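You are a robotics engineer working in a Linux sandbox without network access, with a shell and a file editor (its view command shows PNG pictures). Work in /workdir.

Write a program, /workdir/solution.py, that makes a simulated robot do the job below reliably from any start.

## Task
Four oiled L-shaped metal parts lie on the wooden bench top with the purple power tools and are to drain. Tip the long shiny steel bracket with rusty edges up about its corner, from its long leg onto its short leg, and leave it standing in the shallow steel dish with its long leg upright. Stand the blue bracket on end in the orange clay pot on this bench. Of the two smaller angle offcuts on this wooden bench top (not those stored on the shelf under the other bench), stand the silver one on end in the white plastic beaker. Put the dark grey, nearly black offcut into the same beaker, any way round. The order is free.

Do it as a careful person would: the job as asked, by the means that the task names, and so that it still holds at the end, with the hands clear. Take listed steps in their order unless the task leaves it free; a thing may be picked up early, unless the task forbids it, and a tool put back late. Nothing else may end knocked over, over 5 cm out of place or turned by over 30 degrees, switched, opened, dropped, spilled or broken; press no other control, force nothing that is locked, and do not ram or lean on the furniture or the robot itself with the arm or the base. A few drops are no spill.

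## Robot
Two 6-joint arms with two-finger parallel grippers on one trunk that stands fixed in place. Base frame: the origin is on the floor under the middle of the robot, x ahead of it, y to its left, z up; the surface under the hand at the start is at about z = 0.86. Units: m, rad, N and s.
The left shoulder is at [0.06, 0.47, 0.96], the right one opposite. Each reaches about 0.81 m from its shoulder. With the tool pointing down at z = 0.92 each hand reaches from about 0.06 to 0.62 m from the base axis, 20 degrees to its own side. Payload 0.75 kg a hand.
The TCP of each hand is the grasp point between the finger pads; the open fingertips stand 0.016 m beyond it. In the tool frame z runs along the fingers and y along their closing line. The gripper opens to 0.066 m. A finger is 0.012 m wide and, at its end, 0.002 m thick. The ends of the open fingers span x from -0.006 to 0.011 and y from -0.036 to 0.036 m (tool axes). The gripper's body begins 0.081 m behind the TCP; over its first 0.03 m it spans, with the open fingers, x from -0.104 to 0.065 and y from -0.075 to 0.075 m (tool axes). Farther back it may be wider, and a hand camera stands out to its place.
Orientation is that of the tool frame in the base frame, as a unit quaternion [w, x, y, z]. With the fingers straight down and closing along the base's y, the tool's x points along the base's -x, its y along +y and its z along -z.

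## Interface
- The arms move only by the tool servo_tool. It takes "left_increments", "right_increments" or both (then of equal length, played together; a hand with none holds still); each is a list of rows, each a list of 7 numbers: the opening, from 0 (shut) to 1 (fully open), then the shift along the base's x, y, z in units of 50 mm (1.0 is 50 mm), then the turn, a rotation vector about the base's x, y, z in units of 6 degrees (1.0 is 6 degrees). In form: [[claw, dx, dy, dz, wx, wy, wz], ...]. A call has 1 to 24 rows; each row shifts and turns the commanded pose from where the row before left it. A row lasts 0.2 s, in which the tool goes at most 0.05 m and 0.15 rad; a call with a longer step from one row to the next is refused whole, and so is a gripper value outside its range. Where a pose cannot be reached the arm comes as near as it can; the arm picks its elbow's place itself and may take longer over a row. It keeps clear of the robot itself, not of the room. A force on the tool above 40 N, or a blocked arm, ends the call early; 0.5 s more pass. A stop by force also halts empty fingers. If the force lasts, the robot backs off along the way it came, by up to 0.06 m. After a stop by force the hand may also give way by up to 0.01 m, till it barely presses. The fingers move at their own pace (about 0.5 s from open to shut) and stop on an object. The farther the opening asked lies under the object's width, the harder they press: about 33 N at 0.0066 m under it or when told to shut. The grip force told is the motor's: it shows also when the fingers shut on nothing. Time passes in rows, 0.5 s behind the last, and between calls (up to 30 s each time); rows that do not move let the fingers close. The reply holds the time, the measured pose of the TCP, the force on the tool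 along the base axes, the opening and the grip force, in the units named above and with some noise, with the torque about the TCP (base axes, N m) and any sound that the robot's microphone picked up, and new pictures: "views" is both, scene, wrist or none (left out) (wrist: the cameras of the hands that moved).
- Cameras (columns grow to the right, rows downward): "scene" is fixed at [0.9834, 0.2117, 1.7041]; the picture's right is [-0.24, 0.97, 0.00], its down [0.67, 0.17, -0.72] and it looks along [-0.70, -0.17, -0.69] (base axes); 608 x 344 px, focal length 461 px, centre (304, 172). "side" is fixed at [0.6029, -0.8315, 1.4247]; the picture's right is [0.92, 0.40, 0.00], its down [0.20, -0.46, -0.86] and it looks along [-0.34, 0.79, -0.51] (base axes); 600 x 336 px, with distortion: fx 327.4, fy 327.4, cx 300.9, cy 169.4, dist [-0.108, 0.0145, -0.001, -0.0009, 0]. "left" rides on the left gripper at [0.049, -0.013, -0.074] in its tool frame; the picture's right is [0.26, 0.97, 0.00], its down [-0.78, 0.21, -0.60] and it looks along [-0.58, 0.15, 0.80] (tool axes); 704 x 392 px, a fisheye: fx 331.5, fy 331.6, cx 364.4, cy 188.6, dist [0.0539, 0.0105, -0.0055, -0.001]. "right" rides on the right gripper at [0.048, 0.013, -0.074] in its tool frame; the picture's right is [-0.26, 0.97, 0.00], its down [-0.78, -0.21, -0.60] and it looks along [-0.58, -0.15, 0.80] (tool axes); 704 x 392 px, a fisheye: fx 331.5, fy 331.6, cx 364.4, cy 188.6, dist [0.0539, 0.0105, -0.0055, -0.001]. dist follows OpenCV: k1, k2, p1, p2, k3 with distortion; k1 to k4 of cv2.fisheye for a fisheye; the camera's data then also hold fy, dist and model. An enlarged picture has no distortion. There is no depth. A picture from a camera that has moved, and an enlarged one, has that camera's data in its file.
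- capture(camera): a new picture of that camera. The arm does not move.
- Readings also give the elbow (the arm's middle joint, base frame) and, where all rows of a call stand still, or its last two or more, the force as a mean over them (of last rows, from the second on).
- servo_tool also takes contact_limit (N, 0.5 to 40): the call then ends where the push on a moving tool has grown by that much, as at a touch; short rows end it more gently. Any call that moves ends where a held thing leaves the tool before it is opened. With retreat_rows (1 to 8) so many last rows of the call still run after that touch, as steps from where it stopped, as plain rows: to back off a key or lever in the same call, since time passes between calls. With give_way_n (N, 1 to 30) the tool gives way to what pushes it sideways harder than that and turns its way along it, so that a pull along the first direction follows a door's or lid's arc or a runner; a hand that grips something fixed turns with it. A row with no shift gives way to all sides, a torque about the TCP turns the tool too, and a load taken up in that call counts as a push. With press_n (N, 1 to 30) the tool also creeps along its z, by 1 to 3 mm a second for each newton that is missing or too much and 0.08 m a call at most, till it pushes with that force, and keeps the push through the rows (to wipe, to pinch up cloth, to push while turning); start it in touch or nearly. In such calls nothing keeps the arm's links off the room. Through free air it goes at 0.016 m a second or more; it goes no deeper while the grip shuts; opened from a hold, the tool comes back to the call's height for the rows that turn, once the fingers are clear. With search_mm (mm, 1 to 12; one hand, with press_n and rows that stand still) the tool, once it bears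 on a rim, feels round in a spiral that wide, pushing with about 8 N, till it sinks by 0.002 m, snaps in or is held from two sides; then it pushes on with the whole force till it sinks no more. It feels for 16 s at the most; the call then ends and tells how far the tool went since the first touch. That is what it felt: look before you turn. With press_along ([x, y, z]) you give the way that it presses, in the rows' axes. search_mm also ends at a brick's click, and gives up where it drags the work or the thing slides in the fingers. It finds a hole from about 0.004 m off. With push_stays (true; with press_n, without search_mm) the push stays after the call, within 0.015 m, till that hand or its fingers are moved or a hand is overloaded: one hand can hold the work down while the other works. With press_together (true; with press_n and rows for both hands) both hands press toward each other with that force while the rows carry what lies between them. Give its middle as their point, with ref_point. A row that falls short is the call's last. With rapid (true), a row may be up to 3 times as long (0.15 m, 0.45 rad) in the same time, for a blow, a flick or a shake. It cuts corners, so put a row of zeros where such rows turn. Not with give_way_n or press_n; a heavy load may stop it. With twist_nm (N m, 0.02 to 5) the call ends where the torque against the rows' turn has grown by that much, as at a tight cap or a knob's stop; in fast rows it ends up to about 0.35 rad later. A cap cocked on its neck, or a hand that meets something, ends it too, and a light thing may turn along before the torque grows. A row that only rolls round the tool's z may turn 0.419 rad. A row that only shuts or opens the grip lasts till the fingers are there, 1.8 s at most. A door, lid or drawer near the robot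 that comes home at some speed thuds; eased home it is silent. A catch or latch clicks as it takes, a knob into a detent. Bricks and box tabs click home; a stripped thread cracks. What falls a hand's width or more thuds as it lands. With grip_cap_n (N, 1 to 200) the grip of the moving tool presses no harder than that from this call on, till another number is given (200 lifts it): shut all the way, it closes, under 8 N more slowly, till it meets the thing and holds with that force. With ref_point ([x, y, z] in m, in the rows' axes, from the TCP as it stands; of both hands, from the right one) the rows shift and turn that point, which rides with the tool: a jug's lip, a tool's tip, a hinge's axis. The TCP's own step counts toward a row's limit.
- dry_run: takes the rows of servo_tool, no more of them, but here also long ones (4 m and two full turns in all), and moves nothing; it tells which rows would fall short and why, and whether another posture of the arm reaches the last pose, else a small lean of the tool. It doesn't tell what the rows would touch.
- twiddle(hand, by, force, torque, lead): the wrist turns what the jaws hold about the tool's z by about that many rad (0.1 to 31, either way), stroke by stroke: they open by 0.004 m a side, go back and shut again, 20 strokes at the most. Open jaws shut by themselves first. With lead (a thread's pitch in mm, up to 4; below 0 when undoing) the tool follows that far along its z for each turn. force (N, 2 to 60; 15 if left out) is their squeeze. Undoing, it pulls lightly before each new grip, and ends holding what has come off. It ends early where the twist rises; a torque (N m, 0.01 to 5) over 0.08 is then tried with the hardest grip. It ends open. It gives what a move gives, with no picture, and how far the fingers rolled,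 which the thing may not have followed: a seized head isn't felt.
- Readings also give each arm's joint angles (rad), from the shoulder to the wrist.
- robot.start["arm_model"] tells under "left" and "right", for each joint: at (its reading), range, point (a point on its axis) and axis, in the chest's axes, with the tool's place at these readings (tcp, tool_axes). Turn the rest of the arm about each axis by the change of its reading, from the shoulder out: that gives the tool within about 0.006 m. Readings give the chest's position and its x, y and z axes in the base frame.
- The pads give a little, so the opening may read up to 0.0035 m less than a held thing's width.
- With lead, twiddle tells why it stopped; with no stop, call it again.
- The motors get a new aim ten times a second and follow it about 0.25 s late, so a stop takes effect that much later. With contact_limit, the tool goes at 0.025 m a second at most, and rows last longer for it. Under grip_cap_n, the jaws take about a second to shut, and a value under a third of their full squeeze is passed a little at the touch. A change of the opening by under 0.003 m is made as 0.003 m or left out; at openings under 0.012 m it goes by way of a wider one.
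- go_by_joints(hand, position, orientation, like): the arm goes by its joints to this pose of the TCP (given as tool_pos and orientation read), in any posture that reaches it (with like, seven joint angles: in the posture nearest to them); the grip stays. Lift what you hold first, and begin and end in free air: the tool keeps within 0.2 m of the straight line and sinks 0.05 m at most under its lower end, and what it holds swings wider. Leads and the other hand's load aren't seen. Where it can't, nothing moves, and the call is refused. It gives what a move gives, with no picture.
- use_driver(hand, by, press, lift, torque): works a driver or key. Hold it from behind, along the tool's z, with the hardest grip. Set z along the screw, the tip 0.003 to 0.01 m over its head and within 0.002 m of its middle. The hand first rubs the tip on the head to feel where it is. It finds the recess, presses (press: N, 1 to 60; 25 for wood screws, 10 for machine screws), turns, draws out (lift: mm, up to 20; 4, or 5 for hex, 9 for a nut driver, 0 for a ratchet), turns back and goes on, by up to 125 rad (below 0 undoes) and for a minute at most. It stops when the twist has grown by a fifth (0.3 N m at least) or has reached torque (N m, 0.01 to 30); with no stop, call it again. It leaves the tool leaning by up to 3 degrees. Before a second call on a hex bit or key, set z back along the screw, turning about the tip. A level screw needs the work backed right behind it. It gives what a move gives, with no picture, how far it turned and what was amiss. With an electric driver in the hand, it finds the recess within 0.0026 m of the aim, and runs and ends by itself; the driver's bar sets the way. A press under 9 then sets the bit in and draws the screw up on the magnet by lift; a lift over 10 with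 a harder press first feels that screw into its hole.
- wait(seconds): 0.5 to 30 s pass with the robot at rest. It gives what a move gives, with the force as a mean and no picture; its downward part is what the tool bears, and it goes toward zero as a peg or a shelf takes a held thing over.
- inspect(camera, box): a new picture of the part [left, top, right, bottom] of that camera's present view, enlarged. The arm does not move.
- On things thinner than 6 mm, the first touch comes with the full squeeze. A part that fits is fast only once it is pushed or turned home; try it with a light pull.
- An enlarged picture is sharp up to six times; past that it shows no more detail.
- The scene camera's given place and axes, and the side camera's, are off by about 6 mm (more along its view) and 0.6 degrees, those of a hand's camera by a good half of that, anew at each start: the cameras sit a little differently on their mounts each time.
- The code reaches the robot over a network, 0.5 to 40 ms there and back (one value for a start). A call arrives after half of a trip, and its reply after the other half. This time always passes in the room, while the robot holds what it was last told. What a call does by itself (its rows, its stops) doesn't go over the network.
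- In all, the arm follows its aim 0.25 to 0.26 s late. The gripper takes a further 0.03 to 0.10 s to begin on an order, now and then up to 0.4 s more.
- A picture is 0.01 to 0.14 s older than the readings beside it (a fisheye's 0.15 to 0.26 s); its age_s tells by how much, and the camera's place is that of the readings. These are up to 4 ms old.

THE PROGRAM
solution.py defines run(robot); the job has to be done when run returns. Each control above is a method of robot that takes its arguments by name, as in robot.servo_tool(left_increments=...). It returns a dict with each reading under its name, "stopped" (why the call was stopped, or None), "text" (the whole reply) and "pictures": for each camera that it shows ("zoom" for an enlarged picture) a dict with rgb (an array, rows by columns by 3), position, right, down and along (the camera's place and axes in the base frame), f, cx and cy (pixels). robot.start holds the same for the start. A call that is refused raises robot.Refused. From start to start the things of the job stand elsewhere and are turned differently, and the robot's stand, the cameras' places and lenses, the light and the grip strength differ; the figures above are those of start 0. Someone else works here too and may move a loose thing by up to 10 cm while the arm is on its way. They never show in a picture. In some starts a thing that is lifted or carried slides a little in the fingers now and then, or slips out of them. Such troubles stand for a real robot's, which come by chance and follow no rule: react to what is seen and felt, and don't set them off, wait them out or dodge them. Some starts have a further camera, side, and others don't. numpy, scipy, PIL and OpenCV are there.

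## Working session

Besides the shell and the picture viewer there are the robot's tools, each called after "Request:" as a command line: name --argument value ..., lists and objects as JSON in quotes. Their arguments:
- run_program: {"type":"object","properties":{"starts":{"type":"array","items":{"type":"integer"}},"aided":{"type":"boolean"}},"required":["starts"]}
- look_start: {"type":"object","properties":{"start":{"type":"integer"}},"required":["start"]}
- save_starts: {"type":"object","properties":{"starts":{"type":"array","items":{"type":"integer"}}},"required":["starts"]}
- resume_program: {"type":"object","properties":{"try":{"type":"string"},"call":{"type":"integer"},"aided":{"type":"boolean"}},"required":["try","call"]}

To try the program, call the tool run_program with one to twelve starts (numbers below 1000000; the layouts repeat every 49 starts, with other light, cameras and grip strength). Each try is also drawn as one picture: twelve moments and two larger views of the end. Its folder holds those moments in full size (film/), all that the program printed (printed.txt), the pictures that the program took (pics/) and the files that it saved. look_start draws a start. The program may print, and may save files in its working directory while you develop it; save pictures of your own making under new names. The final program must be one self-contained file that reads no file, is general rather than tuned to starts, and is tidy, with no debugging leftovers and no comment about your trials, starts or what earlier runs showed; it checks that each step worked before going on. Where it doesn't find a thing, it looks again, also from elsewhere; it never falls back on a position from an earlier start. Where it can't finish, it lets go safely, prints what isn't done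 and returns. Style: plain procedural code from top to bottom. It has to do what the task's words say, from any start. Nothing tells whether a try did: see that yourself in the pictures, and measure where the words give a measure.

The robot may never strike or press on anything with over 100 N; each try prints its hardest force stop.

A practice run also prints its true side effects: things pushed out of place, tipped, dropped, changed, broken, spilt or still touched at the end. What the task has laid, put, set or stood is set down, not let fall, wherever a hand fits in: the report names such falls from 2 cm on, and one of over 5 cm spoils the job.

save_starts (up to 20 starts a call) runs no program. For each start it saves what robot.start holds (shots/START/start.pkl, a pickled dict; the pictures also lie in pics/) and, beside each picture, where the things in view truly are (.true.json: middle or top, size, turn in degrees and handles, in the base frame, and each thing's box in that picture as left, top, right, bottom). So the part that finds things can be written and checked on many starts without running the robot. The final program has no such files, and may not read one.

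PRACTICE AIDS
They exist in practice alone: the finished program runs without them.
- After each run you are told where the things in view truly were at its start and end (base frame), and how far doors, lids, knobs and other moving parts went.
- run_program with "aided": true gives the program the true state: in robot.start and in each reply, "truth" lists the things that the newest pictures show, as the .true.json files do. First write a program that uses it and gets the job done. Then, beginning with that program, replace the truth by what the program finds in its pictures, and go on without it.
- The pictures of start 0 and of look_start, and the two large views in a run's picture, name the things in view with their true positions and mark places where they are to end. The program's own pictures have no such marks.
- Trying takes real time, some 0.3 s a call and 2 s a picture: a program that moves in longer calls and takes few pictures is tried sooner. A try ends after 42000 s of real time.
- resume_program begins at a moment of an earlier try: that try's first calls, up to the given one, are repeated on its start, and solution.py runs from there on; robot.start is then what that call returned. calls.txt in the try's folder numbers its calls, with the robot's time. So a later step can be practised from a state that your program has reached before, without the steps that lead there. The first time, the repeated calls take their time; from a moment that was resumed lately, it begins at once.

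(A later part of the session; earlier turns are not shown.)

```bash
cd /workdir; wc -l src/*.py; cat /tmp/p1.txt 2>/dev/null | tail -30
```

```text
  270 src/1_base.py
   94 src/2_world.py
  454 src/3_sight.py
  338 src/4_plan.py
  317 src/5_move.py
  204 src/6_task.py
 1677 total
0 16s steel r 0.7/0.3 f1 40>-30 s0 | dark r 3.0/1.0 l40 | silver r 4.4/1.2 l30 | SHIFT blue r 4.6 | blue l 2.1/0.8 f1 -30>-60 s0
2 21s dark l 3.5/1.0 l30 | steel r 3.9/1.8 f-1 30>40 s0 | SHIFT blue r 3.1 | blue l 2.5/0.2 f1 30>10 s8 | SHIFT silver r 6.8 | silver l 2.6/0.7 l45
4 15s dark l 2.4/0.4 l45 | steel r 4.9/0.3 f-1 -40>-40 s0 | SHIFT blue l 2.5 | blue l 1.6/0.3 f1 -20>-60 s4 | silver l 6.0/2.4 l20
6 21s blue l 2.5/0.6 f1 10>-30 s0 | steel r 3.0/0.1 f-1 -20>-10 s4 | silver l 5.7/1.7 l20 | SHIFT dark l 6.7 | dark l 2.4/0.5 l45
8 5s dark l 2.3/0.4 l45 | silver l 2.7/0.7 l45 | SHIFT steel r 4.7 | steel r 0.9/0.3 f1 -10>-60 s0 | NONE:blue
10 3s steel r 1.4/0.3 f1 20>-60 s4 | dark l 2.4/0.4 l45 | silver l 2.7/0.4 l50 | SHIFT blue l 3.9 | blue l 2.7/0.7 f1 40>20 s8
12 40s steel r 3.1/0.2 f1 -20>-30 s4 | SHIFT blue l 2.8 | blue l 1.8/0.2 f1 -10>-40 s4 | silver r 5.4/2.0 l25 | dark r 8.0/4.3 l20
14 8s silver l 2.3/0.3 l40 | steel r 2.9/0.7 f1 10>-10 s0 | dark l 3.1/0.9 l35 | SHIFT blue l 2.2 | blue l 1.4/0.4 f1 -20>-60 s0
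16 11s steel r 1.9/0.3 f1 -20>-60 s4 | blue l 2.7/0.6 f1 40>20 s8 | silver l 6.0/3.1 l20 | SHIFT dark l 6.8 | dark l 2.5/0.4 l50
18 5s steel r 2.2/0.3 f1 20>-60 s8 | dark l 2.4/0.4 l40 | silver l 4.0/1.8 l35 | SHIFT blue l 2.0 | blue l 1.4/1.3 f1 0>-60 s0
20 20s steel r 0.7/0.1 f1 40>-10 s0 | blue l 3.0/0.2 f1 -20>-50 s8 | dark l 5.3/0.9 l30 | SHIFT silver l 6.8 | silver l 2.7/0.8 l45
22 5s steel r 1.0/0.3 f1 -20>-60 s0 | silver l 2.4/0.4 l40 | dark l 3.5/1.3 l35 | SHIFT blue l 1.9 | blue l 1.2/0.3 f1 -10>-60 s0
24 7s steel r 1.6/0.2 f-1 -30>-10 s0 | dark l 2.3/0.4 l45 | silver l 4.0/0.9 l30 | SHIFT blue l 2.8 | blue l 2.2/0.3 f1 -30>-60 s8
26 6s blue l 3.4/0.6 f1 40>20 s8 | steel r 3.6/1.8 f-1 40>60 s0 | silver l 4.8/2.1 l25 | SHIFT dark l 6.8 | dark l 2.5/0.6 l45
28 21s silver l 2.3/0.4 l40 | dark l 2.6/0.7 l45 | SHIFT blue l 2.0 | blue l 1.2/0.3 f1 -10>-60 s0 | SHIFT steel r 6.3 | steel r 0.8/0.3 f1 0>-60 s0
30 1s silver l 2.7/0.5 l35 | dark l 2.4/0.4 l50 | steel r 4.1/1.8 f-1 40>50 s0 | NONE:blue
32 1s blue l 1.5/0.3 f1 -10>-40 s0 | dark l 2.3/0.3 l40 | steel r 2.7/1.8 f-1 30>60 s0 | silver l 3.2/1.0 l35
34 41s steel r 2.1/0.2 f1 30>-60 s8 | SHIFT blue l 2.3 | blue l 1.1/0.3 f1 40>-20 s0 | dark r 5.9/2.5 l25 | SHIFT silver r 7.0 | silver l 2.5/0.5 l50
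36 32s steel r 0.5/0.3 f1 30>-60 s0 | SHIFT blue l 2.1 | blue l 0.8/0.4 f1 30>-60 s0 | dark r 5.6/2.2 l25 | silver r 7.9/4.3 l20
38 21s dark l 2.4/0.4 l45 | steel r 4.4/1.8 f-1 40>60 s0 | SHIFT blue r 1.9 | blue l 1.3/0.3 f1 -20>-60 s0 | silver l 6.3/3.6 l25
40 16s steel r 1.4/0.3 f1 20>-60 s4 | silver l 2.3/0.4 l40 | SHIFT blue r 2.9 | blue l 1.5/0.3 f1 -30>-60 s0 | dark l 6.5/3.6 l25
42 21s steel r 0.9/0.1 f1 50>10 s0 | dark l 2.3/0.4 l40 | SHIFT blue l 5.0 | blue l 1.6/0.3 f1 -10>-40 s0 | silver l 6.8/2.3 l20
44 28s steel r 0.8/0.3 f1 0>-60 s0 | SHIFT blue l 3.0 | blue l 1.1/0.4 f1 40>-40 s0 | SHIFT silver r 6.6 | silver l 2.4/0.4 l40 | SHIFT dark l 6.9 | dark l 2.5/0.5 l45
46 5s steel r 1.6/0.3 f1 -20>-60 s0 | dark l 2.3/0.4 l45 | silver l 2.8/0.8 l40 | SHIFT blue l 1.5 | blue l 1.2/0.3 f1 -10>-60 s0
```

```bash
cd /workdir; cat src/1_base.py src/2_world.py
```

```text
"""Stand four L-shaped metal parts in a dish, a clay pot and a beaker.

The things are found by matching their shapes to the pictures. One Kalman filter holds their
poses together with the errors of the cameras and of the arms, so each look also calibrates
the arm that took it. Grips, placings and paths are chosen by reach and clearance, and each
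step is checked by sight and by the finger readings before the next one begins.
"""
from types import SimpleNamespace as Record

import cv2
import numpy as np
from numpy.linalg import inv, norm
from scipy.sparse.csgraph import dijkstra
from scipy.spatial.transform import Rotation

DEG = np.pi / 180
UP = np.array([0.0, 0.0, 1.0])
BENCH_Z = 0.86

# ---------------------------------------------------------------- the things

# Leg A, leg B, width, thickness. A part's frame lies in the middle of its outer corner,
# with x along leg A, z along leg B and y along the corner.
PARTS = {
    "steel": (0.160, 0.050, 0.040, 0.005),
    "blue": (0.110, 0.045, 0.040, 0.005),
    "silver": (0.030, 0.030, 0.160, 0.003),
    "dark": (0.030, 0.030, 0.160, 0.003),
}
BRACKETS = ("steel", "blue")
# Outer profile as (radius, height), wall thickness, and the height at which a part stands.
CUPS = {
    "dish": Record(profile=[(0.035, 0.0), (0.054, 0.031)], wall=0.002, seat=0.005),
    "pot": Record(profile=[(0.033, 0.0), (0.046, 0.070), (0.050, 0.071), (0.051, 0.093)],
                  wall=0.006, seat=0.020),
    "beaker": Record(profile=[(0.048, 0.0), (0.057, 0.140)], wall=0.002, seat=0.005),
}
GOAL = {"steel": "dish", "blue": "pot", "silver": "beaker", "dark": "beaker"}
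COLOUR = {"steel": "steel", "blue": "blue", "silver": "grey", "dark": "dark",
          "dish": "grey", "pot": "clay", "beaker": "grey", "bench": "purple"}
TITLE = {"steel": "the steel bracket", "blue": "the blue bracket", "silver": "the silver offcut",
         "dark": "the dark offcut", "dish": "the steel dish", "pot": "the clay pot",
         "beaker": "the beaker", "bench": "the bench with the purple tools"}

# The bench's own outfit, which is located in the pictures by its purple tools. Each block is
# (middle, half size, turn in degrees, rounding), from the point under the drill's chuck.
BARRELS = [((0.100, -0.036, 0.176), (0.068, 0.024, 0.024), -20, 0.004),   # drill
           ((0.059, -0.209, 0.176), (0.044, 0.024, 0.024), -10, 0.004)]   # heat gun
BATTEN = ((0.000, 0.156, 0.020), (0.035, 0.130, 0.020), 0, 0.0)
OUTFIT = [BATTEN] + BARRELS + [
    ((0.000, 0.156, 0.050), (0.000, 0.120, 0.010), 0, 0.005),      # the batten's screws
    ((0.014, -0.005, 0.176), (0.018, 0.000, 0.000), -20, 0.020),   # chuck
    ((-0.040, 0.015, 0.176), (0.022, 0.000, 0.000), -20, 0.003),   # bit
    ((-0.049, -0.190, 0.176), (0.015, 0.005, 0.005), -10, 0.006),  # nozzle
    ((-0.008, -0.197, 0.176), (0.011, 0.011, 0.011), -10, 0.014),
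    ((0.124, -0.221, 0.176), (0.008, 0.020, 0.020), -10, 0.013),   # back of the heat gun
    ((0.122, -0.044, 0.108), (0.012, 0.000, 0.040), -20, 0.018),   # handles
    ((0.065, -0.210, 0.108), (0.016, 0.000, 0.040), -10, 0.018),
    ((0.120, -0.043, 0.034), (0.044, 0.029, 0.030), -20, 0.004),   # feet
    ((0.065, -0.209, 0.034), (0.044, 0.029, 0.030), -10, 0.004),
    ((0.095, -0.561, 0.170), (0.080, 0.005, 0.012), 5, 0.026),     # glue gun
    ((0.120, -0.560, 0.075), (0.045, 0.030, 0.075), 5, 0.004),
    ((0.000, 0.566, 0.018), (0.036, 0.056, 0.018), 0, 0.0),        # sponge
    ((-0.008, 0.756, 0.013), (0.043, 0.085, 0.013), 0, 0.0),       # trimmer guard
    ((0.240, 0.450, 0.030), (0.150, 0.330, 0.030), 0, 0.0),        # battery packs
]
FREE_TOP = ((-0.315, -0.60), (0.06, 0.80))   # the corners of the bare part of the top

# ---------------------------------------------------------------- the robot

HANDS = ("left", "right")
SHOULDER = {"left": np.array([0.06, 0.47, 0.96]), "right": np.array([0.06, -0.47, 0.96])}
SIGN = {"left": np.array([-1.0, 1, 1, -1, 1, -1]), "right": np.ones(6)}
UPPER_ARM, FOREARM, WRIST, ELBOW_SKEW = 0.30585, 0.300, 0.1998, 0.19595
JOINT_LOW = np.array([-2.00, -1.70, 0.50, -2.90, 0.22, -2.93])
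JOINT_HIGH = np.array([2.00, 1.15, 2.90, 2.90, 2.10, 2.93])
FULL_OPENING = 0.066
HAND_CAMERA = np.array([0.049, 0.0, -0.074])
FINGERTIP = np.array([0.003, 0.0, 0.0165])
# Cross-sections of a finger: z, x from and to, y from and to (beyond half the opening).
FINGER = np.array([(0.0165, -0.0025, 0.0085, 0.0000, 0.0012),
                   (-0.0420, -0.0235, 0.0295, 0.0045, 0.0250),
                   (-0.0750, -0.0200, 0.0240, 0.0060, 0.0260)])
GRIPPER = [
    ((-0.008, 0.0, -0.0865), (0.030, 0.076, 0.0125), 0, 0.0),     # rail
    ((0.044, 0.0, -0.080), (0.024, 0.028, 0.012), 0, 0.0),        # camera
    ((-0.071, 0.0, -0.118), (0.041, 0.023, 0.021), 0, 0.0),       # bracket opposite
    ((0.000, 0.0, -0.157), (0.032, 0.032, 0.058), 0, 0.0),        # motor and wrist
]
STAND = [
    ((-0.02, 0.0, 0.80), (0.18, 0.58, 0.035), 0, 0.0),
    ((-0.17, 0.0, 1.25), (0.0, 0.0, 0.45), 0, 0.035),
    ((0.06, 0.47, 0.88), (0.0, 0.0, 0.03), 0, 0.075),
    ((0.06, -0.47, 0.88), (0.0, 0.0, 0.03), 0, 0.075),
]


# ---------------------------------------------------------------- geometry

def pose(rotation=np.eye(3), position=(0.0, 0.0, 0.0)):
    """4x4 poses from rotations and positions; like most of what follows, it takes stacks."""
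    rotation, position = np.asarray(rotation), np.asarray(position, float)
    out = np.zeros(np.broadcast_shapes(rotation.shape[:-2], position.shape[:-1]) + (4, 4))
    out[..., :3, :3], out[..., :3, 3], out[..., 3, 3] = rotation, position, 1
    return out


def turn(axis, angle):
    angle = np.asarray(angle, float)
    j, k = (axis + 1) % 3, (axis + 2) % 3
    out = np.zeros(angle.shape + (3, 3))
    out[..., axis, axis] = 1
    out[..., j, j] = out[..., k, k] = np.cos(angle)
    out[..., k, j], out[..., j, k] = np.sin(angle), -np.sin(angle)
    return out


def rotation_of(vector):
    vector = np.asarray(vector, float)
    return Rotation.from_rotvec(vector.reshape(-1, 3)).as_matrix().reshape(vector.shape + (3,))


def vector_of(rotation):
    flat = rotation[..., :3, :3].reshape(-1, 3, 3)
    return Rotation.from_matrix(flat).as_rotvec().reshape(rotation.shape[:-2] + (3,))


def twist(six, about=np.zeros(3)):
    """The motion of a shift (first three numbers) and a turn about a point (last three)."""
    rotation = rotation_of(six[..., 3:])
    return pose(rotation, six[..., :3] + about - rotation @ about)


def apply(frame, points):
    points = np.asarray(points, float)
    if points.ndim == 1:
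        return frame[..., :3, :3] @ points + frame[..., :3, 3]
    return points @ np.swapaxes(frame[..., :3, :3], -1, -2) + frame[..., None, :3, 3]


def raised(frame, height):
    return pose(position=np.multiply.outer(height, UP)) @ frame


def unit(vectors):
    return vectors / (norm(vectors, axis=-1, keepdims=True) + 1e-12)


def ramp(value, zero, one):
    return np.clip((value - zero) / (one - zero), 0, 1)


def grid(*axes):
    return np.stack(np.meshgrid(*axes, indexing="ij"), -1).reshape(-1, len(axes))


def tool_pose(point, heading, lean, anchor=FINGERTIP):
    """The tool with its anchor at a point, its camera facing the heading, leaning back."""
    rotation = turn(2, heading) @ turn(1, np.pi - np.asarray(lean))
    return pose(rotation, point - (rotation @ np.asarray(anchor)[..., None])[..., 0])


def forward(hand, joints):
    """The tool's pose and the elbow's place for joint angles."""
    q = joints * SIGN[hand]
    waist = turn(2, q[..., 0])
    elbow = SHOULDER[hand] + UPPER_ARM * (waist @ turn(1, q[..., 1] + ELBOW_SKEW))[..., 2]
    forearm = waist @ turn(1, q[..., 1] + q[..., 2])
    tool = forearm @ turn(2, q[..., 3]) @ turn(1, q[..., 4]) @ turn(2, q[..., 5])
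    return pose(tool, elbow + FOREARM * forearm[..., 2] + WRIST * tool[..., 2]), elbow


def inverse(hand, tool):
    """Joint angles with the elbow up; out of reach, the elbow comes out straight."""
    wrist = tool[..., :3, 3] - WRIST * tool[..., :3, 2] - SHOULDER[hand]
    waist = np.arctan2(wrist[..., 1], wrist[..., 0])
    cosine = ((wrist ** 2).sum(-1) - UPPER_ARM ** 2 - FOREARM ** 2) / (2 * UPPER_ARM * FOREARM)
    bend = np.arccos(np.clip(cosine, -1, 1))
    lift = (np.arctan2(norm(wrist[..., :2], axis=-1), wrist[..., 2])
            - np.arctan2(FOREARM * np.sin(bend), UPPER_ARM + FOREARM * np.cos(bend)))
    m = np.swapaxes(turn(2, waist) @ turn(1, lift + bend), -1, -2) @ tool[..., :3, :3]
    return SIGN[hand] * np.stack([
        waist, lift - ELBOW_SKEW, bend + ELBOW_SKEW, np.arctan2(m[..., 1, 2], m[..., 0, 2]),
        np.arccos(np.clip(m[..., 2, 2], -1, 1)), np.arctan2(m[..., 2, 1], -m[..., 2, 0])], -1)


# ---------------------------------------------------------------- solids

def blocks(table, frame=np.eye(4)):
    """Rounded boxes as (pose, half size, rounding)."""
    return [(frame @ pose(turn(2, yaw * DEG), middle), np.array(half), rounding)
            for middle, half, yaw, rounding in table]


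def part_blocks(name, frame=np.eye(4)):
    a, b, width, t = PARTS[name]
    return blocks([((a / 2, 0, t / 2), (a / 2, width / 2, t / 2), 0, 0.0),
                   ((t / 2, 0, b / 2), (t / 2, width / 2, b / 2), 0, 0.0)], frame)


def block_points(solids, step):
    """Points that fill the cores of rounded boxes."""
    return np.vstack([apply(frame, grid(*[np.linspace(-h, h, int(np.ceil(2 * h / step)) + 1)
                                          for h in half])) for frame, half, _ in solids])


def middle_of(name):
    return np.array([PARTS[name][0] / 2, 0, PARTS[name][1] / 2]) if name in PARTS else np.zeros(3)


def finger_section(z):
    return np.stack([np.interp(-z, -FINGER[:, 0], FINGER[:, k]) for k in range(1, 5)], -1)


def arm_blocks(hand, tool, elbow, opening):
    solids = blocks(GRIPPER, tool)
    for z in np.arange(0.0115, -0.075, -0.01):
        x0, x1, y0, y1 = finger_section(z - 0.002)
        solids += blocks([(((x0 + x1) / 2, side * (opening + y0 + y1) / 2, z),
                           ((x1 - x0) / 2, (y1 - y0) / 2, 0.005), 0, 0.0) for side in (-1, 1)], tool)
    for start, end in ((SHOULDER[hand], elbow), (elbow, apply(tool, (0, 0, -WRIST)))):
        along = unit(end - start)
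        across = unit(np.cross(along, (0.01, 1, 0)))
        frame = pose(np.array([along, across, np.cross(along, across)]).T, (start + end) / 2)
        solids.append((frame, np.array([norm(end - start) / 2, 0, 0]), 0.04))
    return solids


def block_distance(solids, points):
    best = np.full(points.shape[:-1], 1.0)
    for frame, half, rounding in solids:
        d = np.abs((points - frame[:3, 3]) @ frame[:3, :3]) - half
        out = np.maximum(d, 0)
        inside = np.minimum(np.maximum(np.maximum(d[..., 0], d[..., 1]), d[..., 2]), 0)
        best = np.minimum(best, np.sqrt(np.einsum("...i,...i", out, out)) + inside - rounding)
    return best


def wall_distance(name, frame, points):
    cup, local = CUPS[name], (points - frame[:3, 3]) @ frame[:3, :3]
    foot, rim = np.array(cup.profile[0]), np.array(cup.profile[-1])
    offset = np.stack([np.hypot(local[..., 0], local[..., 1]) + cup.wall / 2, local[..., 2]], -1) - foot
    share = np.clip(offset @ (rim - foot) / ((rim - foot) ** 2).sum(), 0, 1)
    return norm(offset - share[..., None] * (rim - foot), axis=-1) - cup.wall / 2


def behind_blocks(solids, eye, points, margin):
    """Which points are hidden from the eye by the boxes, grown by a margin."""
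    back = inv(np.array([frame for frame, _, _ in solids]))[:, :3]
    half = np.array([half + rounding + margin for _, half, rounding in solids])[..., None]
    start = back[..., :3] @ points.T + back[..., 3:]
    ray = back[..., :3] @ (eye - points).T + 1e-12
    middle, reach = -start / ray, half / np.abs(ray)
    enter, leave = (middle - reach).max(1), (middle + reach).min(1)
    return ((enter < leave) & (leave > 0) & (enter < 0.9)).any(0)


def behind_wall(name, eye, points):
    """Which points are hidden by a cup's wall; all is given in the cup's frame."""
    (r0, _), (r1, height) = CUPS[name].profile[0], CUPS[name].profile[-1]
    ray, slope = eye - points, (r1 - r0) / height
    radius = r0 - 0.001 + slope * points[:, 2]
    a = (ray[:, :2] ** 2).sum(1) - (slope * ray[:, 2]) ** 2
    b = (points[:, :2] * ray[:, :2]).sum(1) - radius * slope * ray[:, 2]
    square = b * b - a * ((points[:, :2] ** 2).sum(1) - radius ** 2)
    t = (np.outer([-1, 1], np.sqrt(np.maximum(square, 0))) - b) / a
    z = points[:, 2] + t * ray[:, 2]
    return ((square > 0) & (t * norm(ray, axis=1) > 0.004) & (t < 1) & (z > 0) & (z < height)).any(0)


# ---------------------------------------------------------------- what is known

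# Each unknown is six numbers: joint errors, or a shift and a turn, with these spreads.
SPREAD = {"scene": [0.007] * 3 + [0.6 * DEG] * 3, "side": [0.007] * 3 + [0.6 * DEG] * 3}
for _hand in HANDS:
    SPREAD[_hand + " joints"] = list(np.array([0.6, 0.6, 0.6, 2.5, 2.5, 2.5]) * DEG)
    SPREAD[_hand + " base"] = [0.005] * 3 + [0.1 * DEG] * 3
    SPREAD[_hand + " drift"] = [0.002] * 3 + [0.35 * DEG] * 3
    SPREAD[_hand] = [0.005] * 3 + [0.35 * DEG] * 3
SPREAD.update({name: [0.0] * 6 for name in COLOUR})
SLOT = {name: slice(6 * k, 6 * k + 6) for k, name in enumerate(SPREAD)}
LYING = [0.012, 0.012, 0.0003, 0.2 * DEG, 0.2 * DEG, 8 * DEG]
SQUARE = [0.015, 0.015, 0.0003, 0.05 * DEG, 0.05 * DEG, 1 * DEG]
NUDGED = [0.002, 0.002, 0.0, 0.0, 0.0, DEG]
LOOSE = [0.006, 0.006, 0.004, 5 * DEG, 5 * DEG, 5 * DEG]


def new_world(robot):
    spread = np.concatenate(list(SPREAD.values()))
    w = Record(robot=robot, reply=robot.start, x=np.zeros(len(spread)), cov=np.diag(spread ** 2),
               things={}, arms={}, fixed={}, random=np.random.default_rng(0))
    for hand in HANDS:
        w.arms[hand] = Record(aim=read_joints(w, hand), slack=np.zeros(6), opening=FULL_OPENING,
                              holding=0.0, sighted=False)
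    for camera in ("scene", "side"):
        if camera in robot.start["pictures"]:
            w.fixed[camera] = robot.start["pictures"][camera]
    return w


def read_joints(w, hand):
    return inverse(hand, read_tool(w, hand))


def read_tool(w, hand):
    rotation = Rotation.from_quat(np.roll(w.reply[hand + "_orientation"], -1)).as_matrix()
    return pose(rotation, w.reply[hand + "_tool_pos"])


def tool_at(w, hand, joints=None, x=None):
    """Where the tool truly is at these joint readings (by default, the present ones)."""
    joints = read_joints(w, hand) if joints is None else joints
    x = w.x if x is None else x
    return (twist(x[..., SLOT[hand + " base"]], SHOULDER[hand])
            @ forward(hand, joints + x[..., SLOT[hand + " joints"]])[0]
            @ twist(x[..., SLOT[hand + " drift"]]))


def joints_for(w, hand, tool):
    """The joint readings at which the tool truly has this pose."""
    base, drift = twist(w.x[SLOT[hand + " base"]], SHOULDER[hand]), twist(w.x[SLOT[hand + " drift"]])
    return inverse(hand, inv(base) @ tool @ inv(drift)) - w.x[SLOT[hand + " joints"]]


def set_thing(w, name, frame, spread, hand=None):
    """Note a thing's pose in the room, or in the tool's frame of the hand that holds it."""
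    about = FINGERTIP if hand else apply(frame, middle_of(name))
    w.things[name] = Record(frame=frame, about=about, hand=hand)
    w.x[SLOT[name]] = w.cov[SLOT[name]] = w.cov[:, SLOT[name]] = 0
    loosen(w, name, spread)


def loosen(w, name, spread):
    w.cov[SLOT[name], SLOT[name]] += np.diag(np.square(spread))


def where(w, name, x=None):
    x = w.x if x is None else x
    if name in HANDS:
        return tool_at(w, name, x=x)
    thing = w.things[name]
    frame = twist(x[..., SLOT[name]], thing.about) @ thing.frame
    return tool_at(w, thing.hand, x=x) @ frame if thing.hand else frame


def grip_on(w, name):
    """The tool's pose in the frame of the part that it holds."""
    return inv(where(w, name)) @ where(w, w.things[name].hand)


def fade_drift(w, hand, travel):
    """The part of an arm's error that depends on its posture is forgotten as it moves."""
    slot, keep = SLOT[hand + " drift"], np.exp(-travel / 0.5)
    w.x[slot] *= keep
    w.cov[slot] *= keep
    w.cov[:, slot] *= keep
    loosen(w, hand + " drift", np.array(SPREAD[hand + " drift"]) * np.sqrt(1 - keep ** 2))


def arm_solids(w, hand):
    return arm_blocks(hand, where(w, hand), forward(hand, read_joints(w, hand))[1],
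                      w.reply[hand + "_width"])
```

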